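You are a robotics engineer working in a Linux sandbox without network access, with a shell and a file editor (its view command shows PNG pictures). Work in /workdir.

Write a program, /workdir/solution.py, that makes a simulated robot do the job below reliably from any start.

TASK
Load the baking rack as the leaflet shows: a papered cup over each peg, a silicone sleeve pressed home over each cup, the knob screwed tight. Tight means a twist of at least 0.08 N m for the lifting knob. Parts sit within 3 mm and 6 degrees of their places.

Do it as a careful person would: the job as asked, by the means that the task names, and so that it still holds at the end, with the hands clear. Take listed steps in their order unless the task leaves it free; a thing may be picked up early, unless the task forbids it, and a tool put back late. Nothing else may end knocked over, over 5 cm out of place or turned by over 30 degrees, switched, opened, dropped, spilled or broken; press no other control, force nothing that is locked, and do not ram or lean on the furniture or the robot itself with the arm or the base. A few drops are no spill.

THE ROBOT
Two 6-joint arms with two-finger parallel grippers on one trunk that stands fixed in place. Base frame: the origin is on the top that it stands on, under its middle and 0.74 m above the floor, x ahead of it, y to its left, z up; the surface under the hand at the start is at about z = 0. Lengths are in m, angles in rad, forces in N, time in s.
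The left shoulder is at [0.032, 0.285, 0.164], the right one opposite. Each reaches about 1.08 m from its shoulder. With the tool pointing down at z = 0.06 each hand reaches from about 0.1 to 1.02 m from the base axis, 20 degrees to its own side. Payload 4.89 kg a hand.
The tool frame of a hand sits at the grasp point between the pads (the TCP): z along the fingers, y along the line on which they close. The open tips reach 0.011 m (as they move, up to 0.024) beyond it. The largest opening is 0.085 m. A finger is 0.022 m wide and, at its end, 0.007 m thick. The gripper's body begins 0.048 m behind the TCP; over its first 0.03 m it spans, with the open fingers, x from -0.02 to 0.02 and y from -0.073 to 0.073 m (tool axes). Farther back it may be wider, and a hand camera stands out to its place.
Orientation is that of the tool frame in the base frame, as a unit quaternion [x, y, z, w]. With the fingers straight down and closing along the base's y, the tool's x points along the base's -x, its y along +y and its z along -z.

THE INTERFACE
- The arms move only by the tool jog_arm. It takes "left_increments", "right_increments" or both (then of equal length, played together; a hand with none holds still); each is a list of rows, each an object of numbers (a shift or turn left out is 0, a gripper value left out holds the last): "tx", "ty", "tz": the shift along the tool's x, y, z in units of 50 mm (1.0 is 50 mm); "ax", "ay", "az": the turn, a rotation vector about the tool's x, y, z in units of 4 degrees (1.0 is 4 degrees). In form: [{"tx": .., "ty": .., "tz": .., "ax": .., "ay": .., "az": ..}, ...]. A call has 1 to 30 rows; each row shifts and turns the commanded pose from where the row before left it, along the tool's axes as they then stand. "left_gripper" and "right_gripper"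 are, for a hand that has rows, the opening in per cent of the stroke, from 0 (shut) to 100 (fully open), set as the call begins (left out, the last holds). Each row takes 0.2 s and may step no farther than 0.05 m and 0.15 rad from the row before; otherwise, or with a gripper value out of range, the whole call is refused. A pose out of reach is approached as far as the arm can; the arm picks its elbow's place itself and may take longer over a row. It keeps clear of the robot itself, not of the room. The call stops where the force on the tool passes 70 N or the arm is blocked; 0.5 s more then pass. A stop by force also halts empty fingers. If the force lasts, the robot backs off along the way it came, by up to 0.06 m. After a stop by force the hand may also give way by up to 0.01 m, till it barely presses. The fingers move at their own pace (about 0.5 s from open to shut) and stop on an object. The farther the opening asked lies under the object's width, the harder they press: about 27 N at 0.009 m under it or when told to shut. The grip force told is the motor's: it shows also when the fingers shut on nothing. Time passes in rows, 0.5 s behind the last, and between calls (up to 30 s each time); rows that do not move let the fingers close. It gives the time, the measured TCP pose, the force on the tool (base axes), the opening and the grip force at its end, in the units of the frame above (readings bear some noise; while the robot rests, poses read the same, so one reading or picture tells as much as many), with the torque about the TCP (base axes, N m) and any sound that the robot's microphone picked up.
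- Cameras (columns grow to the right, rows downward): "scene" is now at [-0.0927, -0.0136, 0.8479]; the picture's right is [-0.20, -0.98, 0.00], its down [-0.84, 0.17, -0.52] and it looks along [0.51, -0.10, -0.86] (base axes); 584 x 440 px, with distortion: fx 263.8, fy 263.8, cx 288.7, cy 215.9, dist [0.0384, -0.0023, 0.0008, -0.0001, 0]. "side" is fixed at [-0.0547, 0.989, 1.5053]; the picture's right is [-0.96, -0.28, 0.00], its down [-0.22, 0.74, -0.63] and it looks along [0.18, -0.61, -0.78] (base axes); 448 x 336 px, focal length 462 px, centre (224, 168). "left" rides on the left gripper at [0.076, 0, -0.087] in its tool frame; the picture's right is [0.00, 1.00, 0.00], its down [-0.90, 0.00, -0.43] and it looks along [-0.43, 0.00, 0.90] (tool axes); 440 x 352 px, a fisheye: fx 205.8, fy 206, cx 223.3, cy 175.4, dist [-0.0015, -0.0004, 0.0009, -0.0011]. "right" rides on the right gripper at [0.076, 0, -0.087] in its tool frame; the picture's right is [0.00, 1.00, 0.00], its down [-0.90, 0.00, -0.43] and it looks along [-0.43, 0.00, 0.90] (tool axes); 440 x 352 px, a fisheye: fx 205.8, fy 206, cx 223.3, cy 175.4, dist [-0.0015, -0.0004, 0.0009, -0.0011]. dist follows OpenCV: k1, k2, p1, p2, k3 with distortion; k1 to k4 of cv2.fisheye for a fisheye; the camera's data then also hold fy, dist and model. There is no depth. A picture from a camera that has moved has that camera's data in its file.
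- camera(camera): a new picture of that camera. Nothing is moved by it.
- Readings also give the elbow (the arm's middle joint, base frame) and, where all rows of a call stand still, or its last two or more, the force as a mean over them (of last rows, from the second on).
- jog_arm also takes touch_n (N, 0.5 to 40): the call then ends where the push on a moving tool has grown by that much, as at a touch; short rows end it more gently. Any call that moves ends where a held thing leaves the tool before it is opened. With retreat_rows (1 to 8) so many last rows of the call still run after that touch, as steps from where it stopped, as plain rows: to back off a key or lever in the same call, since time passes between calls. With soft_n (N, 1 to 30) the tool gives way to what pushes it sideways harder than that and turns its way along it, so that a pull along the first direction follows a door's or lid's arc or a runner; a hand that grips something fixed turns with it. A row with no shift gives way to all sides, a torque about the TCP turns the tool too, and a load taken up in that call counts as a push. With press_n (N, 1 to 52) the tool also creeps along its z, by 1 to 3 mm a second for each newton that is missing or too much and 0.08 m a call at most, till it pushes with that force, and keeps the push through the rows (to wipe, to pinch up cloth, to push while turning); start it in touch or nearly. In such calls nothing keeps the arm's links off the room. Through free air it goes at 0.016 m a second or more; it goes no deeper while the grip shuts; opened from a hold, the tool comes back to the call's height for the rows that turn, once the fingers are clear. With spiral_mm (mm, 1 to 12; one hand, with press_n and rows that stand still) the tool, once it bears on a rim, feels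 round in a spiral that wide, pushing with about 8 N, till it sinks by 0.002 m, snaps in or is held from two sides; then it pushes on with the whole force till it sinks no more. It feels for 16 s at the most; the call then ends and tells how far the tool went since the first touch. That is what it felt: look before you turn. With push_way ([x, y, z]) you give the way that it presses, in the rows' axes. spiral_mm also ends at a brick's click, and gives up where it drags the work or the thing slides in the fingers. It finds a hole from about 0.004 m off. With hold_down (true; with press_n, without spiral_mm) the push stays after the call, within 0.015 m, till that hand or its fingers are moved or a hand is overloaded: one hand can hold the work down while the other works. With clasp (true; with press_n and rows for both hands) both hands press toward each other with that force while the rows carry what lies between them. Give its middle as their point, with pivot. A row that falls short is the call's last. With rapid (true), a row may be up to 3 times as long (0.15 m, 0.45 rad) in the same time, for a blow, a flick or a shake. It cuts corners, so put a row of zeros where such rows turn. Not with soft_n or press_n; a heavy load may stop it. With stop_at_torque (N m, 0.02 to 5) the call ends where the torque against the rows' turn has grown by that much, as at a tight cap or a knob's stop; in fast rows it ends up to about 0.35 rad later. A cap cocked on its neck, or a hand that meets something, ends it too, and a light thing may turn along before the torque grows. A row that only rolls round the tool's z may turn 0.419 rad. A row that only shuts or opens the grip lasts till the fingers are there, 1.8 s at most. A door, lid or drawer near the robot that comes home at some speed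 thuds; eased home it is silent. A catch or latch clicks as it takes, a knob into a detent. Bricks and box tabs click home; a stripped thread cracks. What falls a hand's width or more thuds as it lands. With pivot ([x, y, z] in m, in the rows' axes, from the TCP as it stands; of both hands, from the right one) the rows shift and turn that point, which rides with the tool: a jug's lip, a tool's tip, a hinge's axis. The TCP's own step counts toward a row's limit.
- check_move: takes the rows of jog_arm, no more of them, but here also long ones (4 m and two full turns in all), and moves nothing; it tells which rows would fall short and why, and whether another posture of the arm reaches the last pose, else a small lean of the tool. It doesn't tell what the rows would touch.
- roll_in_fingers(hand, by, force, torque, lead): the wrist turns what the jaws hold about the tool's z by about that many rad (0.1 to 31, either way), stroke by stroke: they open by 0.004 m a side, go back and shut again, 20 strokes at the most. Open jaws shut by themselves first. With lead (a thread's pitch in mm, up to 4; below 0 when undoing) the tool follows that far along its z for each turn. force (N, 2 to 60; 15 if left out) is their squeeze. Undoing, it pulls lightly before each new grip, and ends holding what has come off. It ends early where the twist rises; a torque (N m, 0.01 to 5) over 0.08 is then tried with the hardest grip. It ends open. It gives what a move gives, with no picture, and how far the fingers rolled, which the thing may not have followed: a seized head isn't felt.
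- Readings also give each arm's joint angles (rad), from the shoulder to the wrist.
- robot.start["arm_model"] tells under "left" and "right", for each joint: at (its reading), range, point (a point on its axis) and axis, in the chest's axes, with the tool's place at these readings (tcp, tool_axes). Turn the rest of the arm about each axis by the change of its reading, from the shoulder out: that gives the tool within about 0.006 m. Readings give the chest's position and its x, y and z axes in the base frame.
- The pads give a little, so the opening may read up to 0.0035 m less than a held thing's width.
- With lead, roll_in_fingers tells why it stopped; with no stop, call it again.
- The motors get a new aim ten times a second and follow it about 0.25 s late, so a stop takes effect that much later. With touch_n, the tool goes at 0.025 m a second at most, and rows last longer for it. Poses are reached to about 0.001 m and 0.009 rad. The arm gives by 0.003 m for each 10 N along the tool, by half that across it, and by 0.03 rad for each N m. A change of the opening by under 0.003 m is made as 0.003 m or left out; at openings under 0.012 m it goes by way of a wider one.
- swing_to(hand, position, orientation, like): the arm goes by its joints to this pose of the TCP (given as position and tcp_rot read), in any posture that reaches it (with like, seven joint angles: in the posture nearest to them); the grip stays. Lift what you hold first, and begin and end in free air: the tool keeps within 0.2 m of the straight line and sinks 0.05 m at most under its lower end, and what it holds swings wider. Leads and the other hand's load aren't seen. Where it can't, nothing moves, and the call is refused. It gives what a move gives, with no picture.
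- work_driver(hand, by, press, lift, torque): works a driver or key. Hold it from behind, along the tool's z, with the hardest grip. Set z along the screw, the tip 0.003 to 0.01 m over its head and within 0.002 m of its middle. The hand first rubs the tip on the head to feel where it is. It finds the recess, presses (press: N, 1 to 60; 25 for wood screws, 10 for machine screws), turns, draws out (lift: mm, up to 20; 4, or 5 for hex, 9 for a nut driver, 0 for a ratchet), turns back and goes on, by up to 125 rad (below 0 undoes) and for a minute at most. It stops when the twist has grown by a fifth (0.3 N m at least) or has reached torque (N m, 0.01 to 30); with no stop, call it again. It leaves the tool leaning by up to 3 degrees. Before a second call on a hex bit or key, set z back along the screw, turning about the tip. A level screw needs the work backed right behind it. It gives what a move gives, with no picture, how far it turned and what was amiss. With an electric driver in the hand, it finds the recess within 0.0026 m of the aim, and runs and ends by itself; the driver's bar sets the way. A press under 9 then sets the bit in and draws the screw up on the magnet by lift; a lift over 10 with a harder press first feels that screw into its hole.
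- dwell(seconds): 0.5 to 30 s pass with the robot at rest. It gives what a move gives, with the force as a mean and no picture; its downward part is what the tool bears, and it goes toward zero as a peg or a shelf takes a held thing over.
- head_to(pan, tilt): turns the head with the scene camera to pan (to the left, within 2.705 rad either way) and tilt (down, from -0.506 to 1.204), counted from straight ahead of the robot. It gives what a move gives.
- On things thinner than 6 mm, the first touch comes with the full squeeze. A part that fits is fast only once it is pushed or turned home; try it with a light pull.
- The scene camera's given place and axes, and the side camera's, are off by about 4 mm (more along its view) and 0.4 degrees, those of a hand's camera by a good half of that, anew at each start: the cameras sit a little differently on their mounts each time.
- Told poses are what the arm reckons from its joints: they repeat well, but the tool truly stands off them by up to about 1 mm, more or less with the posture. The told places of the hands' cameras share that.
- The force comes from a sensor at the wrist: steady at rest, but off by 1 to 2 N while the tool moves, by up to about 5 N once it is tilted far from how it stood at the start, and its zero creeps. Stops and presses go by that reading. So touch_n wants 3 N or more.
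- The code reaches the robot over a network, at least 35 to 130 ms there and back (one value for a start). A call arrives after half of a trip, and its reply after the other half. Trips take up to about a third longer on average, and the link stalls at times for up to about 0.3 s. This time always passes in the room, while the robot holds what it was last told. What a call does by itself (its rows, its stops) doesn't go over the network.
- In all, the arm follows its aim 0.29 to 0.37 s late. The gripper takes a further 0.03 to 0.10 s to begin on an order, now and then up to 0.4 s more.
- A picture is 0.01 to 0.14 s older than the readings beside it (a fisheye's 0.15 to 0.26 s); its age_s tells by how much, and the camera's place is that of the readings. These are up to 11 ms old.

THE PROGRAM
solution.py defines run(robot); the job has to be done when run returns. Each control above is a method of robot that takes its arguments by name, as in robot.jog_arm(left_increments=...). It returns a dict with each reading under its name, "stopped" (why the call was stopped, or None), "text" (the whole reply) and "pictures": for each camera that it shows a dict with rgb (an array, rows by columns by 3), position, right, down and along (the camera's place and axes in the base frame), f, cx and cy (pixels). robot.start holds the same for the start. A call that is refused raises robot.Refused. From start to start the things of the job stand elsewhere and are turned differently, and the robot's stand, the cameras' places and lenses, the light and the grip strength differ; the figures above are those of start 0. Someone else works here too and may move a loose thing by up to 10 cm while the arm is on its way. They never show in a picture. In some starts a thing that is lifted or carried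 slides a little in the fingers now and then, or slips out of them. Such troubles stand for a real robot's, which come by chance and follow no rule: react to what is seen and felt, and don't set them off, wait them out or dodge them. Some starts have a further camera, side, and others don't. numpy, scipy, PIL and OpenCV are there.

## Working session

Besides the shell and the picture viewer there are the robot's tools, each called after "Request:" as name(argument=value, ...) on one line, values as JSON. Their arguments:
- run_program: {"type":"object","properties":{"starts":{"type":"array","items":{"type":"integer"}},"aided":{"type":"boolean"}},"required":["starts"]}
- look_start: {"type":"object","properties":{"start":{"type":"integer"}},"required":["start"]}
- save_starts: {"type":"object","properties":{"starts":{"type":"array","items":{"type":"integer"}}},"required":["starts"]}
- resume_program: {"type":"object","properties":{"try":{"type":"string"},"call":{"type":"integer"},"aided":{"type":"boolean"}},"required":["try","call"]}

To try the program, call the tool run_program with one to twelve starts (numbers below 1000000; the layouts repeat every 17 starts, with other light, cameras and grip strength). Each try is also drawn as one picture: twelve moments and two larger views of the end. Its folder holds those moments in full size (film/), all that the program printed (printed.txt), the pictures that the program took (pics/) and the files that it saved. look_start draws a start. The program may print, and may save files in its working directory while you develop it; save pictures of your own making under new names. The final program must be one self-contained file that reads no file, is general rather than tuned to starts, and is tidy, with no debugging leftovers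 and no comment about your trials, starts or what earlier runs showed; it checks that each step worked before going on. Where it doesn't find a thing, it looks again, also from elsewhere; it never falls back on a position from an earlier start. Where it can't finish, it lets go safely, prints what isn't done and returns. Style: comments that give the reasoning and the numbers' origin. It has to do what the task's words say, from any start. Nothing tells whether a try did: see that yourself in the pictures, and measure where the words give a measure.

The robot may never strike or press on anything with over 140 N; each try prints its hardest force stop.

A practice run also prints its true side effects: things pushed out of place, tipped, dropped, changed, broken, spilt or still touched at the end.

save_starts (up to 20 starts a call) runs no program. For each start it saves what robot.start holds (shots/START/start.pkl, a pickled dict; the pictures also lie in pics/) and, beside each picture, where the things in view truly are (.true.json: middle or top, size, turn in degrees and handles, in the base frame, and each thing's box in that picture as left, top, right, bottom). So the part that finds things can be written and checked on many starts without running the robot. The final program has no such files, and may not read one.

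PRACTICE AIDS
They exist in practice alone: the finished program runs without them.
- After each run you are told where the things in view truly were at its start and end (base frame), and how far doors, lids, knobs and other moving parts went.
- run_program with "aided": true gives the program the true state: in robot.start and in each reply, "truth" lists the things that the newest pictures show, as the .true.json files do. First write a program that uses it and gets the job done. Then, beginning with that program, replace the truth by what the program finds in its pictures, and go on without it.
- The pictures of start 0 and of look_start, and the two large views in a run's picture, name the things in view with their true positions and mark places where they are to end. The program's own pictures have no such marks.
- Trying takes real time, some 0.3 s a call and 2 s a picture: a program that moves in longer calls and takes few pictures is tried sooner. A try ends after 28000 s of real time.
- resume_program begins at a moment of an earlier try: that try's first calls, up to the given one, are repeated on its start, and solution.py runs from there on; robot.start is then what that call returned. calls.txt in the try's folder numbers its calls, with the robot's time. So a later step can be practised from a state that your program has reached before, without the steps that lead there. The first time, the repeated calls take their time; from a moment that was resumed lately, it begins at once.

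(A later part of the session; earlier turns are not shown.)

Request:
run_program(starts=[2,3,6,7,11,13,15,16], aided=true)

```text
start 2: the program ran to its end; ended at 129 s after 77 calls; force stops 0; side effects: none; picture: runs/009_start2/film.png
truly, at the start (base frame, m): papered shot cup middle [0.47, 0.253, 0.032], turned 82.0 degrees; papered shot cup middle [0.347, 0.318, 0.039], turned -68.0 degrees; papered shot cup middle [0.31, 0.142, 0.039], turned -156.0 degrees; papered shot cup middle [0.247, 0.259, 0.039], turned -139.0 degrees; silicone sleeve middle [0.411, -0.129, 0.037], turned 169.0 degrees; silicone sleeve middle [0.419, -0.24, 0.037], turned 70.0 degrees; silicone sleeve middle [0.233, -0.316, 0.037], turned -57.0 degrees; silicone sleeve middle [0.207, -0.21, 0.037], turned -118.0 degrees; lifting knob middle [0.324, -0.342, 0.014], turned 43.0 degrees; baking rack leaflet middle [0.597, 0.057, 0.133], turned -86.0 degrees; baking rack middle [0.31, 0.0, 0.061], turned -90.0 degrees; baking work board middle [0.31, 0.0, 0.006], turned -90.0 degrees
truly, at the end (base frame, m): papered shot cup middle [0.47, 0.253, 0.032], turned 82.0 degrees; papered shot cup middle [0.347, 0.318, 0.039], turned -68.0 degrees; papered shot cup middle [0.31, 0.142, 0.039], turned -156.0 degrees; papered shot cup middle [0.247, 0.259, 0.039], turned -139.0 degrees; silicone sleeve middle [0.411, -0.129, 0.037], turned 169.0 degrees; silicone sleeve middle [0.419, -0.24, 0.037], turned 70.0 degrees; silicone sleeve middle [0.233, -0.316, 0.037], turned -57.0 degrees; silicone sleeve middle [0.207, -0.21, 0.037], turned -118.0 degrees; lifting knob middle [0.324, -0.342, 0.014], turned 43.0 degrees; baking rack leaflet middle [0.597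, 0.057, 0.133], turned -86.0 degrees
right [ 0.233 -0.316  0.137] the right hand ended 16 mm from its goal (None)

start 3: the program ran to its end; ended at 130 s after 75 calls; force stops 0; side effects: none; picture: runs/009_start3/film.png
truly, at the start (base frame, m): papered shot cup middle [0.358, 0.246, 0.039], turned -111.0 degrees; papered shot cup middle [0.294, 0.414, 0.039], turned -51.0 degrees; papered shot cup middle [0.102, 0.275, 0.019], turned 92.0 degrees; papered shot cup middle [0.371, 0.327, 0.039], turned 170.0 degrees; silicone sleeve middle [0.346, -0.202, 0.037], turned -5.0 degrees; silicone sleeve middle [0.235, -0.275, 0.026], turned 90.0 degrees; silicone sleeve middle [0.328, -0.052, 0.037], turned 114.0 degrees; silicone sleeve middle [0.168, -0.041, 0.037], turned -167.0 degrees; lifting knob middle [0.214, -0.19, 0.022], turned 79.0 degrees; baking rack leaflet middle [0.531, 0.132, 0.133], turned -96.0 degrees
truly, at the end (base frame, m): papered shot cup middle [0.358, 0.246, 0.039], turned -111.0 degrees; papered shot cup middle [0.294, 0.414, 0.039], turned -51.0 degrees; papered shot cup middle [0.102, 0.275, 0.019], turned 92.0 degrees; papered shot cup middle [0.371, 0.327, 0.039], turned 170.0 degrees; silicone sleeve middle [0.346, -0.202, 0.037], turned -5.0 degrees; silicone sleeve middle [0.235, -0.275, 0.026], turned 90.0 degrees; silicone sleeve middle [0.328, -0.052, 0.037], turned 114.0 degrees; silicone sleeve middle [0.168, -0.041, 0.037], turned -167.0 degrees; lifting knob middle [0.214, -0.19, 0.022], turned 79.0 degrees; baking rack leaflet middle [0.531, 0.132, 0.133], turned -96.0 degrees

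start 6: the program ran to its end; ended at 141 s after 75 calls; force stops 0; side effects: none; picture: runs/009_start6/film.png
truly, at the start (base frame, m): papered shot cup middle [0.109, 0.188, 0.019], turned -77.0 degrees; papered shot cup middle [0.357, 0.246, 0.039], turned -55.0 degrees; papered shot cup middle [0.401, 0.09, 0.032], turned -144.0 degrees; papered shot cup middle [0.31, 0.149, 0.039], turned -97.0 degrees; silicone sleeve middle [0.127, -0.23, 0.032], turned -18.0 degrees; silicone sleeve middle [0.402, -0.17, 0.026], turned -154.0 degrees; silicone sleeve middle [0.235, -0.195, 0.037], turned -148.0 degrees; silicone sleeve middle [0.35, -0.357, 0.031], turned -97.0 degrees; lifting knob middle [0.273, -0.392, 0.011], turned -150.0 degrees; baking rack leaflet middle [0.561, -0.015, 0.133], turned -90.0 degrees; baking rack middle [0.26, 0.0, 0.061], turned -90.0 degrees; baking work board middle [0.26, 0.0, 0.006], turned -90.0 degrees
truly, at the end (base frame, m): papered shot cup middle [0.109, 0.188, 0.019], turned -77.0 degrees; papered shot cup middle [0.357, 0.246, 0.039], turned -55.0 degrees; papered shot cup middle [0.401, 0.09, 0.032], turned -144.0 degrees; papered shot cup middle [0.31, 0.149, 0.039], turned -97.0 degrees; silicone sleeve middle [0.127, -0.23, 0.032], turned -18.0 degrees; silicone sleeve middle [0.402, -0.17, 0.026], turned -154.0 degrees; silicone sleeve middle [0.235, -0.195, 0.037], turned -148.0 degrees; silicone sleeve middle [0.35, -0.357, 0.031], turned -97.0 degrees; lifting knob middle [0.273, -0.392, 0.011], turned -150.0 degrees; baking rack leaflet middle [0.561, -0.015, 0.133], turned -90.0 degrees

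start 7: the program ran to its end; ended at 128 s after 75 calls; force stops 0; side effects: none; picture: runs/009_start7/film.png
truly, at the start (base frame, m): papered shot cup middle [0.223, 0.324, 0.039], turned -22.0 degrees; papered shot cup middle [0.224, 0.223, 0.039], turned -44.0 degrees; papered shot cup middle [0.241, -0.173, 0.039], turned -126.0 degrees; papered shot cup middle [0.42, 0.137, 0.039], turned 140.0 degrees; silicone sleeve middle [0.403, -0.313, 0.037], turned 168.0 degrees; silicone sleeve middle [0.325, -0.284, 0.037], turned -9.0 degrees; silicone sleeve middle [0.363, -0.2, 0.037], turned 78.0 degrees; silicone sleeve middle [0.183, -0.292, 0.034], turned 21.0 degrees; lifting knob middle [0.267, -0.358, 0.011], turned -134.0 degrees; baking rack middle [0.31, 0.0, 0.061], turned -90.0 degrees; baking rack leaflet middle [0.592, -0.04, 0.133], turned -84.0 degrees; baking work board middle [0.31, 0.0, 0.006], turned -90.0 degrees
truly, at the end (base frame, m): papered shot cup middle [0.223, 0.324, 0.039], turned -22.0 degrees; papered shot cup middle [0.224, 0.223, 0.039], turned -44.0 degrees; papered shot cup middle [0.241, -0.173, 0.039], turned -126.0 degrees; papered shot cup middle [0.42, 0.137, 0.039], turned 140.0 degrees; silicone sleeve middle [0.403, -0.313, 0.037], turned 168.0 degrees; silicone sleeve middle [0.325, -0.284, 0.037], turned -9.0 degrees; silicone sleeve middle [0.363, -0.2, 0.037], turned 78.0 degrees; silicone sleeve middle [0.183, -0.292, 0.034], turned 21.0 degrees; lifting knob middle [0.267, -0.358, 0.011], turned -134.0 degrees; baking rack leaflet middle [0.592, -0.04, 0.133], turned -84.0 degrees

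start 11: the program ran to its end; ended at 125 s after 75 calls; force stops 0; side effects: none; picture: runs/009_start11/film.png
truly, at the start (base frame, m): papered shot cup middle [0.405, 0.105, 0.019], turned -86.0 degrees; papered shot cup middle [0.146, 0.186, 0.039], turned 36.0 degrees; papered shot cup middle [0.352, 0.263, 0.039], turned -161.0 degrees; papered shot cup middle [0.271, 0.272, 0.039], turned -175.0 degrees; silicone sleeve middle [0.408, -0.282, 0.026], turned -84.0 degrees; silicone sleeve middle [0.31, -0.198, 0.037], turned 62.0 degrees; silicone sleeve middle [0.27, -0.288, 0.037], turned 100.0 degrees; silicone sleeve middle [0.173, -0.325, 0.037], turned 46.0 degrees; lifting knob middle [0.152, -0.205, 0.022], turned -63.0 degrees; baking rack leaflet middle [0.527, -0.025, 0.133], turned -91.0 degrees
truly, at the end (base frame, m): papered shot cup middle [0.405, 0.105, 0.019], turned -86.0 degrees; papered shot cup middle [0.146, 0.186, 0.039], turned 36.0 degrees; papered shot cup middle [0.352, 0.263, 0.039], turned -161.0 degrees; papered shot cup middle [0.271, 0.272, 0.039], turned -175.0 degrees; silicone sleeve middle [0.408, -0.282, 0.026], turned -84.0 degrees; silicone sleeve middle [0.31, -0.198, 0.037], turned 62.0 degrees; silicone sleeve middle [0.27, -0.288, 0.037], turned 100.0 degrees; silicone sleeve middle [0.173, -0.325, 0.037], turned 46.0 degrees; lifting knob middle [0.152, -0.205, 0.022], turned -63.0 degrees; baking rack leaflet middle [0.527, -0.025, 0.133], turned -91.0 degrees

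start 13: the program ran to its end; ended at 123 s after 75 calls; force stops 0; side effects: none; picture: runs/009_start13/film.png
truly, at the start (base frame, m): papered shot cup middle [0.175, 0.361, 0.033], turned 78.0 degrees; papered shot cup middle [0.421, 0.271, 0.039], turned 174.0 degrees; papered shot cup middle [0.452, 0.002, 0.032], turned 124.0 degrees; papered shot cup middle [0.331, 0.382, 0.039], turned -146.0 degrees; silicone sleeve middle [0.356, -0.281, 0.026], turned 177.0 degrees; silicone sleeve middle [0.219, -0.243, 0.033], turned -32.0 degrees; silicone sleeve middle [0.178, -0.034, 0.032], turned -15.0 degrees; silicone sleeve middle [0.438, -0.122, 0.033], turned -97.0 degrees; lifting knob middle [0.26, -0.032, 0.022], turned 67.0 degrees; baking rack leaflet middle [0.615, 0.057, 0.133], turned -90.0 degrees; baking rack middle [0.31, 0.1, 0.061], turned -90.0 degrees; baking work board middle [0.31, 0.1, 0.006], turned -90.0 degrees
truly, at the end (base frame, m): papered shot cup middle [0.175, 0.361, 0.033], turned 78.0 degrees; papered shot cup middle [0.421, 0.271, 0.039], turned 174.0 degrees; papered shot cup middle [0.452, 0.002, 0.032], turned 124.0 degrees; papered shot cup middle [0.331, 0.382, 0.039], turned -146.0 degrees; silicone sleeve middle [0.356, -0.281, 0.026], turned 177.0 degrees; silicone sleeve middle [0.219, -0.243, 0.033], turned -32.0 degrees; silicone sleeve middle [0.178, -0.034, 0.032], turned -15.0 degrees; silicone sleeve middle [0.438, -0.122, 0.033], turned -97.0 degrees; lifting knob middle [0.26, -0.032, 0.022], turned 67.0 degrees; baking rack leaflet middle [0.615, 0.057, 0.133], turned -90.0 degrees

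start 15: the program ran to its end; ended at 119 s after 75 calls; force stops 0; side effects: none; picture: runs/009_start15/film.png
truly, at the start (base frame, m): papered shot cup middle [0.283, 0.311, 0.039], turned 1.0 degrees; papered shot cup middle [0.46, 0.077, 0.028], turned 66.0 degrees; papered shot cup middle [0.148, 0.234, 0.019], turned 59.0 degrees; papered shot cup middle [0.334, 0.139, 0.039], turned 118.0 degrees; silicone sleeve middle [0.406, -0.277, 0.037], turned -75.0 degrees; silicone sleeve middle [0.306, -0.398, 0.026], turned -178.0 degrees; silicone sleeve middle [0.172, -0.168, 0.031], turned 55.0 degrees; silicone sleeve middle [0.313, -0.181, 0.037], turned 11.0 degrees; lifting knob middle [0.44, -0.174, 0.013], turned 57.0 degrees; baking rack leaflet middle [0.604, 0.029, 0.133], turned -90.0 degrees; baking rack middle [0.31, 0.0, 0.061], turned -90.0 degrees; baking work board middle [0.31, 0.0, 0.006], turned -90.0 degrees
truly, at the end (base frame, m): papered shot cup middle [0.283, 0.311, 0.039], turned 1.0 degrees; papered shot cup middle [0.46, 0.077, 0.028], turned 66.0 degrees; papered shot cup middle [0.148, 0.234, 0.019], turned 59.0 degrees; papered shot cup middle [0.334, 0.139, 0.039], turned 118.0 degrees; silicone sleeve middle [0.406, -0.277, 0.037], turned -75.0 degrees; silicone sleeve middle [0.306, -0.398, 0.026], turned -178.0 degrees; silicone sleeve middle [0.172, -0.168, 0.031], turned 55.0 degrees; silicone sleeve middle [0.313, -0.181, 0.037], turned 11.0 degrees; lifting knob middle [0.44, -0.174, 0.013], turned 57.0 degrees; baking rack leaflet middle [0.604, 0.029, 0.133], turned -90.0 degrees

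start 16: the program ran to its end; ended at 137 s after 75 calls; force stops 0; side effects: none; picture: runs/009_start16/film.png
truly, at the start (base frame, m): papered shot cup middle [0.45, 0.008, 0.033], turned 109.0 degrees; papered shot cup middle [0.318, 0.417, 0.039], turned 5.0 degrees; papered shot cup middle [0.471, 0.298, 0.019], turned 69.0 degrees; papered shot cup middle [0.359, 0.243, 0.039], turned 170.0 degrees; silicone sleeve middle [0.17, -0.031, 0.031], turned -113.0 degrees; silicone sleeve middle [0.363, -0.194, 0.037], turned -107.0 degrees; silicone sleeve middle [0.238, -0.199, 0.037], turned -100.0 degrees; silicone sleeve middle [0.452, -0.103, 0.026], turned 95.0 degrees; lifting knob middle [0.321, -0.273, 0.011], turned 48.0 degrees; baking rack leaflet middle [0.595, 0.112, 0.133], turned -90.0 degrees; baking rack middle [0.31, 0.1, 0.061], turned -90.0 degrees; baking work board middle [0.31, 0.1, 0.006], turned -90.0 degrees
truly, at the end (base frame, m): papered shot cup middle [0.456, 0.077, 0.028], turned 153.0 degrees; papered shot cup middle [0.318, 0.417, 0.039], turned 5.0 degrees; papered shot cup middle [0.471, 0.298, 0.019], turned 69.0 degrees; papered shot cup middle [0.359, 0.243, 0.039], turned 170.0 degrees; silicone sleeve middle [0.17, -0.031, 0.031], turned -113.0 degrees; silicone sleeve middle [0.363, -0.194, 0.037], turned -107.0 degrees; silicone sleeve middle [0.238, -0.199, 0.037], turned -100.0 degrees; silicone sleeve middle [0.452, -0.103, 0.026], turned 95.0 degrees; lifting knob middle [0.321, -0.273, 0.011], turned 48.0 degrees; baking rack leaflet middle [0.595, 0.112, 0.133], turned -90.0 degrees
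```

```bash
cd /workdir && ls && ls src dev runs && cat src/00_head.py src/10_geometry.py src/20_things.py
```

```text
dev
pics
runs
shots
solution.py
src
start0
v
dev:
base.py
collect.py
geo.py
k.py
meas.py
mont.py
t1.py
z.py

runs:
002_start0
003_start4
004_start4
005_start4
006_start4
007_start4
008_start9
009_start11
009_start13
009_start15
009_start16
009_start2
009_start3
009_start6
009_start7

src:
00_head.py
10_geometry.py
20_things.py
30_arm.py
50_motion.py
from dataclasses import dataclass

import cv2
import numpy as np
from scipy import ndimage
from scipy.optimize import least_squares
from scipy.spatial.transform import Rotation


# ------------------------------------------------------------------ geometry

X, Y, UP = np.eye(3)
DOWN = np.diag([-1.0, 1.0, -1.0])  # tool axes: fingers down, hand camera toward the robot


def unit(v):
    return v / np.maximum(np.linalg.norm(v, axis=-1, keepdims=True), 1e-12)


def dot(a, b):
    return (a * b).sum(-1)


def turn(axis, angle):
    """Rotation matrix (or a stack of them, for an array of angles) about a unit axis."""
    vectors = np.multiply.outer(angle, axis)
    return Rotation.from_rotvec(vectors.reshape(-1, 3)).as_matrix().reshape(np.shape(angle) + (3, 3))


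def pose(position, axes=DOWN):
    """4 x 4 pose(s) from position(s) and axes."""
    position, axes = np.asarray(position, float), np.asarray(axes, float)
    out = np.zeros(np.broadcast_shapes(position.shape[:-1], axes.shape[:-2]) + (4, 4))
    out[..., :3, :3], out[..., :3, 3], out[..., 3, 3] = axes, position, 1.0
    return out


def shifted(poses, shift):
    out = np.array(poses)
    out[..., :3, 3] += shift
    return out


def backed(poses, distance):
    """The pose(s) drawn back along the tool's own axis."""
    return shifted(poses, -distance * poses[..., :3, 2])


def carry(poses, points):
    """Points given in the frame of the pose(s), in the base frame."""
    return points @ np.swapaxes(poses[..., :3, :3], -1, -2) + poses[..., None, :3, 3]


def across(axis):
    """Two unit vectors that make a right-handed frame with the axis."""
    first = unit(np.cross(np.where(np.abs(axis[..., 1:2]) < 0.9, Y, X), axis))
    return first, np.cross(axis, first)


def frame_at(origin, axis):
    return pose(origin, np.stack([*across(axis), axis], -1))


def angle_between(a, b):
    return np.arccos(np.clip(dot(a, b), -1.0, 1.0))


def gap(a, b):
    """Distance and angle between two poses."""
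    twist = Rotation.from_matrix(a[:3, :3].T @ b[:3, :3])
    return np.linalg.norm(a[:3, 3] - b[:3, 3]), twist.magnitude()


def line(a, b, step=0.02, swing=0.1):
    """Poses from a to b, both included, in a straight line and turning evenly."""
    distance, angle = gap(a, b)
    t = np.linspace(0, 1, 1 + max(1, int(np.ceil(max(distance / step, angle / swing)))))[:, None]
    twist = Rotation.from_matrix(a[:3, :3].T @ b[:3, :3]).as_rotvec()
    return pose(a[:3, 3] + t * (b[:3, 3] - a[:3, 3]), a[:3, :3] @ Rotation.from_rotvec(t * twist).as_matrix())


def box_distance(points, frame, half):
    d = np.abs((points - frame[:3, 3]) @ frame[:3, :3]) - half
    return np.linalg.norm(np.maximum(d, 0), axis=-1) + np.minimum(d.max(-1), 0)


def cone_distance(points, foot, axis, height, foot_radius, top_radius):
    """Distance to a cut-off cone; near enough for slender tapers."""
    offset = points - foot
    along = offset @ axis
    radius = foot_radius + (top_radius - foot_radius) * np.clip(along / height, 0, 1)
    out = np.sqrt(np.maximum(dot(offset, offset) - along**2, 0)) - radius
    over = np.abs(along - height / 2) - height / 2
    return np.hypot(np.maximum(out, 0), np.maximum(over, 0)) + np.minimum(np.maximum(out, over), 0)


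# ------------------------------------------------------------------ the things
# Sizes are those of the things as measured in close hand-camera pictures and by touch.

@dataclass(frozen=True)
class Kind:
    """A round part: (height, radius) of its rims, foot first, the way up that it is fitted."""
    name: str
    rims: tuple

    @property
    def height(self):
        return self.rims[-1][0]


CUP = Kind("cup", ((0.0, 0.0225), (0.055, 0.0165)))
SLEEVE = Kind("sleeve", ((0.0, 0.026), (0.051, 0.021)))
KNOB = Kind("knob", ((0.0, 0.016), (0.012, 0.016), (0.021, 0.008)))
PEG = Kind("peg", ((0.0, 0.0187), (0.024, 0.0163), (0.031, 0.0112)))
POST = Kind("post", ((0.0, 0.006), (0.0805, 0.006)))
STUD = Kind("stud", ((0.0, 0.003), (0.0095, 0.003)))
SLEEVE_BORE = 0.018  # inner radius at the sleeve's top

BOARD_HALF = np.array([0.115, 0.33, 0.0055])
BOARD_TOP = 0.011
PLATE_RADIUS, PLATE_TOP, PEG_CIRCLE = 0.085, 0.021, 0.054
LEAFLET_WIDTH, LEAFLET_LENGTH, LEAFLET_LEAN = 0.42, 0.282, np.radians(20)


@dataclass(eq=False)
class Part:
    kind: Kind
    foot: np.ndarray
    axis: np.ndarray

    @property
    def middle(self):
        return self.foot + self.axis * self.kind.height / 2

    @property
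    def frame(self):
        return frame_at(self.foot, self.axis)

    @property
    def tilt(self):
        return angle_between(self.axis, UP)

    def moved(self, transform):
        return Part(self.kind, carry(transform, self.foot[None])[0], transform[:3, :3] @ self.axis)

    def distance(self, points):
        (_, foot_radius), (height, top_radius) = self.kind.rims[0], self.kind.rims[-1]
        top_radius = foot_radius if self.kind in (KNOB, PEG) else top_radius  # these bulge
        return cone_distance(points, self.foot, self.axis, height, foot_radius, top_radius)


def flat_frame(x, y, yaw, z=0.0):
    return pose([x, y, z], turn(UP, yaw))


def peg_feet(rack):
    """Where the four pegs stand on the plate; rack is (x, y, yaw)."""
    angles = rack[2] + np.pi / 4 + np.pi / 2 * np.arange(4)
    return np.c_[rack[0] + PEG_CIRCLE * np.cos(angles), rack[1] + PEG_CIRCLE * np.sin(angles), [PLATE_TOP] * 4]


def sheet_frame(leaflet):
    """Frame in the middle of the leaflet's lower edge: x out of its back, z up the sheet."""
    return flat_frame(*leaflet) @ pose(np.zeros(3), turn(Y, LEAFLET_LEAN))


class Scene:
    """What is known of the work place. Board, leaflet and rack are (x, y, yaw) once found."""

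    # The arms keep within these bounds, inside the walls behind and to the right of the top
    # and under the shelf over its far half.
    FAR, RIGHT, SHELF_FRONT, SHELF_UNDERSIDE = 0.68, -0.535, 0.36, 0.70

    def __init__(self):
        self.board = self.leaflet = self.rack = None
        self.loose = []
        self.on_peg = [PEG] * 4  # the outermost thing on each peg
        self.knob_on = False

    def rack_parts(self, rack=None):
        """All that stands on the rack's plate."""
        rack = self.rack if rack is None else rack
        middle = np.array([rack[0], rack[1], PLATE_TOP])
        parts = [Part(kind, foot, UP) for kind, foot in zip(self.on_peg, peg_feet(rack))]
        return parts + [Part(POST, middle, UP), Part(KNOB if self.knob_on else STUD, middle + POST.height * UP, UP)]

    def ground_distance(self, points):
        """Distance to the top and the board on it."""
        if self.board is None:
            return points[..., 2] - BOARD_TOP
        return np.minimum(points[..., 2], box_distance(points, flat_frame(*self.board, BOARD_TOP / 2), BOARD_HALF))

    def thing_distance(self, points, but=None):
        """Distance to everything that stands on the top or bounds it, but for one loose part."""
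        x, y, z = np.moveaxis(points, -1, 0)
        d = [self.FAR - x, y - self.RIGHT, np.maximum(self.SHELF_FRONT - x, self.SHELF_UNDERSIDE - z)]
        if self.leaflet is not None:  # the sheet, and a slab behind it for its strut
            half = np.array([0.03, LEAFLET_WIDTH / 2, LEAFLET_LENGTH / 2])
            d.append(box_distance(points, sheet_frame(self.leaflet) @ pose(half * [1, 0, 1], np.eye(3)), half))
        if self.rack is not None:
            d.append(cone_distance(points, np.r_[self.rack[:2], 0], UP, PLATE_TOP, PLATE_RADIUS, PLATE_RADIUS))
            d += [part.distance(points) for part in self.rack_parts()]
        d += [part.distance(points) for part in self.loose if part is not but]
        return np.min(d, axis=0)
```

```bash
cd /workdir && cat src/30_arm.py src/50_motion.py
```

```text
# ------------------------------------------------------------------ the arms

HANDS = ("left", "right")
OTHER = {"left": "right", "right": "left"}
STROKE = 0.085  # largest opening

# From robot.start["arm_model"], for the right arm; the left one is its mirror image.
SHOULDER = np.array([0.06, -0.42, 0.164])
UPPER_ARM, FOREARM, WRIST_OFFSET, WRIST_LINK, HAND_LENGTH = 0.425, 0.392, 0.134, 0.100, 0.242
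MIRROR = {"right": np.ones(3), "left": np.array([1.0, -1.0, 1.0])}
# The joints' ranges less a margin (the fixed third joint left out). The wrist's bend is
# also kept 0.35 rad from straight, where the arm is singular.
JOINT_LOW = np.array([-2.8, -1.55, 0.25, -1.05, 0.35, -2.9])
JOINT_HIGH = np.array([2.8, 1.85, 2.78, 4.65, 2.79, 2.9])
HAND_CAMERA = np.array([0.076, 0.0, -0.087])  # in the tool frame


def fingertip(opening):
    """How far the tips reach beyond the TCP: they ride on 57.5 mm links, 0.011 m when open."""
    return np.sqrt(0.0575**2 - (opening / 2 - 0.0055) ** 2) - 0.033


def arm_plane(heading):
    c, s, zero = np.cos(heading), np.sin(heading), np.zeros_like(heading)
    return np.stack([c, s, zero], -1), np.stack([-s, c, zero], -1)


def joints_for(hand, poses):
    """Joint angles, elbow up, for the pose(s), and whether they are within reach."""
    tcp, x, z = (poses[..., :3, k] * MIRROR[hand] for k in (3, 0, 2))
    wrist = tcp - HAND_LENGTH * z - SHOULDER
    radius = np.maximum(np.hypot(wrist[..., 0], wrist[..., 1]), 1e-6)
    heading = np.arctan2(wrist[..., 1], wrist[..., 0]) - np.arcsin(np.minimum(WRIST_OFFSET / radius, 1))
    ahead, inward = arm_plane(heading)
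    link = unit(np.cross(z, inward))
    out, high = dot(wrist - WRIST_LINK * link, ahead), (wrist - WRIST_LINK * link)[..., 2]
    cos_elbow = (out**2 + high**2 - UPPER_ARM**2 - FOREARM**2) / (2 * UPPER_ARM * FOREARM)
    elbow = np.arccos(np.clip(cos_elbow, -1, 1))
    shoulder = np.arctan2(out, high) - np.arctan2(FOREARM * np.sin(elbow), UPPER_ARM + FOREARM * np.cos(elbow))
    pitch = shoulder + elbow - np.arctan2(-link[..., 2], dot(link, ahead))
    bend = np.arccos(np.clip(dot(z, inward), -1, 1))
    roll = np.arctan2(dot(np.cross(-link, x), z), dot(-link, x))
    q = np.stack([heading, shoulder, elbow, pitch, bend, roll], -1)
    return q, (radius > WRIST_OFFSET + 0.015) & np.all((q > JOINT_LOW) & (q < JOINT_HIGH), -1)


def skeleton(hand, q):
    """The tool pose(s) for joint angles, and balls (middles, radii) that fill the arm's links."""
    ahead, inward = arm_plane(q[..., 0])
    shoulder, elbow, pitch, bend, roll = (q[..., k, None] for k in range(1, 6))
    root = SHOULDER + 0 * ahead
    knee = root + UPPER_ARM * (ahead * np.sin(shoulder) + UP * np.cos(shoulder))
    end = knee + FOREARM * (ahead * np.sin(shoulder + elbow) + UP * np.cos(shoulder + elbow))
    link = ahead * np.cos(shoulder + elbow - pitch) - UP * np.sin(shoulder + elbow - pitch)
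    z = inward * np.cos(bend) + np.cross(inward, link) * np.sin(bend)
    x = -link * np.cos(roll) - np.cross(z, link) * np.sin(roll)
    wrist = end + WRIST_OFFSET * inward + WRIST_LINK * link
    side = WRIST_OFFSET * inward
    links = [  # from, to, balls, radius: the housings and tubes as the cameras show them
        (root - 0.13 * UP, root + 0.02 * UP, 4, 0.07),
        (root + 0.04 * inward, root + 0.158 * inward, 4, 0.06),
        (root + side, knee + side, 9, 0.052),
        (knee + 0.03 * inward, knee + 0.147 * inward, 3, 0.057),
        (knee, end, 9, 0.042),
        (end - 0.013 * inward, end + side, 4, 0.042),
        (end + side + 0.04 * link, wrist + 0.01 * link, 2, 0.042),
        (wrist - 0.02 * z, wrist + 0.07 * z, 3, 0.042),
    ]
    middles = np.stack([a + t * (b - a) for a, b, n, _ in links for t in np.linspace(0, 1, n)], -2)
    radii = np.concatenate([np.full(n, r) for _, _, n, r in links])
    x, z, tcp = (v * MIRROR[hand] for v in (x, z, wrist + HAND_LENGTH * z))
    return pose(tcp, np.stack([x, np.cross(z, x), z], -1)), middles * MIRROR[hand], radii


TRUNK_BALLS = 17  # of skeleton(): base, shoulder and upper arm, which the same arm's hand can meet
WRIST_BALLS = 9  # of skeleton(): the last ones, from the forearm's end on


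def gripper_balls(opening):
    """Balls (middles in the tool frame, radii) that fill the gripper and its camera."""
    half, tip = opening / 2, fingertip(opening)
    balls = [(0, 0, -0.135, 0.040), (0, 0, -0.105, 0.040), (0.045, 0, -0.11, 0.020), (0.080, 0, -0.10, 0.024)]
    for s in (-1, 1):
        balls += [(0, s * 0.018, -0.068, 0.022),
                  (0, s * (half + 0.015), tip - 0.072, 0.018),
                  (0, s * (half + 0.011), tip - 0.044, 0.014)]
        for x in (-1, 1):
            balls += [(x * 0.005, s * (half + 0.006), tip - 0.022, 0.007),
                      (x * 0.008, s * (half + 0.0035), tip - 0.003, 0.0037)]
    balls = np.array(balls)
    return balls[:, :3], balls[:, 3]


# The head's stand: a foot under the robot's middle and a pole that leans back to the scene camera.
STAND = (np.linspace([0.025, 0.0, 0.03], [-0.10, 0.0, 0.80], 16), np.linspace(0.06, 0.035, 16))


def robot_balls(hand, q, opening):
    """All balls of one arm with its gripper, for one posture."""
    tool, middles, radii = skeleton(hand, q)
    fingers, finger_radii = gripper_balls(opening)
    return np.vstack([middles, carry(tool, fingers)]), np.r_[radii, finger_radii]


def ball_distance(middles, radii, others, other_radii):
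    """Least distance between two sets of balls."""
    squared = (dot(middles, middles)[..., :, None] + dot(others, others)[..., None, :]
               - 2 * middles @ np.swapaxes(others, -1, -2))
    return (np.sqrt(np.maximum(squared, 0)) - radii[:, None] - other_radii).min((-1, -2))


# ------------------------------------------------------------------ moving

class Trouble(Exception):
    """A step did not work; the message says what was seen or felt."""


ROW_STEP, ROW_TURN = 0.035, 0.14  # a row's largest step here; the robot allows 0.05 m and 0.15 rad
ROBOT_MARGIN = 0.022  # the robot stops itself at about 0.018 m between the balls of skeleton()
FREE_AIR = 0.012  # clearance wanted on the way, beyond the margins
PARK = {"left": pose([0.56, 0.33, 0.35]), "right": pose([0.56, -0.30, 0.35])}


def rows_along(path):
    """The rows of jog_arm (in 50 mm and 4 degrees) that lead from each pose to the next."""
    steps = np.linalg.inv(path[:-1]) @ path[1:]
    values = np.c_[steps[:, :3, 3] / 0.05, Rotation.from_matrix(steps[:, :3, :3]).as_rotvec() / np.radians(4)]
    return [dict(zip(("tx", "ty", "tz", "ax", "ay", "az"), map(float, row))) for row in values]


class Arms:
    """Moves the arms clear of the scene and of each other."""

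    def __init__(self, robot, scene):
        self.robot, self.scene = robot, scene
        self.state = dict(robot.start)
        self.held = dict.fromkeys(HANDS)  # the part in each hand, in the tool's frame
        self.heard = ""

    def tool(self, hand):
        return pose(self.state[hand + "_position"], Rotation.from_quat(self.state[hand + "_tcp_rot"]).as_matrix())

    def opening(self, hand):
        return self.state[hand + "_opening"]

    def balls(self, hand, at=None):
        return robot_balls(hand, joints_for(hand, self.tool(hand) if at is None else at)[0], self.opening(hand))

    def clearance(self, hand, poses, opening, but=None, held=None, other_at=None):
        """Room to spare (m, below 0 for none) at each pose, with the other hand where it is or at other_at."""
        q, reached = joints_for(hand, poses)
        out = np.full(len(poses), -1.0)
        if not reached.any():
            return out
        tool, arm, arm_radii = skeleton(hand, q[reached])
        local, gripper_radii = gripper_balls(opening)
        gripper = carry(tool, local)
        outer, radii = np.concatenate([arm[:, TRUNK_BALLS:], gripper], 1), np.r_[arm_radii[TRUNK_BALLS:], gripper_radii]
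        front = slice(-WRIST_BALLS - len(local), None)
        padded = 1.2 * radii  # the larger a ball, the rougher it is as a model
        other, other_radii = self.balls(OTHER[hand], other_at)
        room = [(np.minimum(self.scene.ground_distance(outer), self.scene.thing_distance(outer, but)) - padded).min(1),
                ball_distance(outer[:, front], radii[front], arm[:, :TRUNK_BALLS], arm_radii[:TRUNK_BALLS]) - ROBOT_MARGIN,
                ball_distance(outer, radii, np.vstack([other, STAND[0]]), np.r_[other_radii, STAND[1]]) - ROBOT_MARGIN]
        if held is not None:
            rims = np.array(held.kind.rims)
            middles = carry(tool, held.foot + rims[:, :1] * held.axis)
            room.append((self.scene.thing_distance(middles, but) - rims[:, 1]).min(1))
            room.append((self.scene.ground_distance(middles) - rims[:, 1]).min(1))
        out[reached] = np.min(room, axis=0)
        return out

    def route(self, hand, start, goal, opening, other_at=None):
        """The lowest clear way: up, across by the joints, down. None if there is none."""
        def room(poses):
            return self.clearance(hand, poses, opening, held=self.held[hand], other_at=other_at)

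        def swing(a, b):
            (qa, qb), _ = joints_for(hand, np.array([a, b]))
            fine = skeleton(hand, np.linspace(qa, qb, 200))[0]
            distance = np.linalg.norm(np.diff(fine[:, :3, 3], axis=0), axis=1)
            angle = Rotation.from_matrix(np.swapaxes(fine[:-1, :3, :3], 1, 2) @ fine[1:, :3, :3]).magnitude()
            effort = np.r_[0, np.cumsum(np.maximum(distance / ROW_STEP, angle / ROW_TURN))]
            t = np.interp(np.linspace(0, effort[-1], int(effort[-1]) + 2), effort, np.linspace(0, 1, 200))
            return skeleton(hand, qa + t[:, None] * (qb - qa))[0]

        wanted = min(FREE_AIR, room(np.array([start, goal])).min() - 0.002)
        hub = pose([0.36, 0.15 if hand == "left" else -0.15, 0.28])
        for by_hub in (False, True):
            for height in (0.0, 0.12, 0.16, 0.20, 0.25, 0.30, 0.36):
                up, over = (shifted(end, max(0.0, height - end[2, 3]) * UP) for end in (start, goal))
                stops = [up, hub, over] if by_hub else [up, over]
                legs = [line(start, up, ROW_STEP)] + [swing(a, b) for a, b in zip(stops, stops[1:])]
                legs = [leg[1:] for leg in legs + [line(over, goal, ROW_STEP)] if max(gap(leg[0], leg[-1])) > 1e-4]
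                path = np.concatenate([start[None]] + legs + [goal[None]] * (not legs))
                if room(path).min() >= max(wanted, -0.1):
                    return path
        return None

    def jog(self, hand, rows, opening=None, **options):
        """One call of jog_arm; gives why it stopped, or None."""
        options[hand + "_increments"] = rows
        if opening is not None:
            options[hand + "_gripper"] = float(np.clip(100 * opening / STROKE, 0, 100))
        reply = self.robot.jog_arm(**options)
        self.state.update(reply)
        self.heard += " " + str(reply.get("heard", ""))
        return reply["stopped"]

    def follow(self, hand, path, opening=None, **options):
        rows = rows_along(path)
        for first in range(0, len(rows), 30):
            stopped = self.jog(hand, rows[first:first + 30], opening, **options)
            if stopped:
                return stopped
        return None

    def grip(self, hand, opening):
        self.jog(hand, [{}], opening)

    def straight(self, hand, goal, opening=None, step=0.02, **options):
        return self.follow(hand, line(self.tool(hand), goal, step, ROW_TURN), opening, **options)

    def travel(self, hand, goal, opening=None):
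        path = self.route(hand, self.tool(hand), goal, max(self.opening(hand), opening or 0))
        if path is None:
            raise Trouble(f"no clear way for the {hand} hand")
        stopped = self.follow(hand, path, opening)
        distance, angle = gap(self.tool(hand), goal)
        if distance > 0.006 or angle > 0.04:
            raise Trouble(f"the {hand} hand ended {1000 * distance:.0f} mm from its goal ({stopped})")
```

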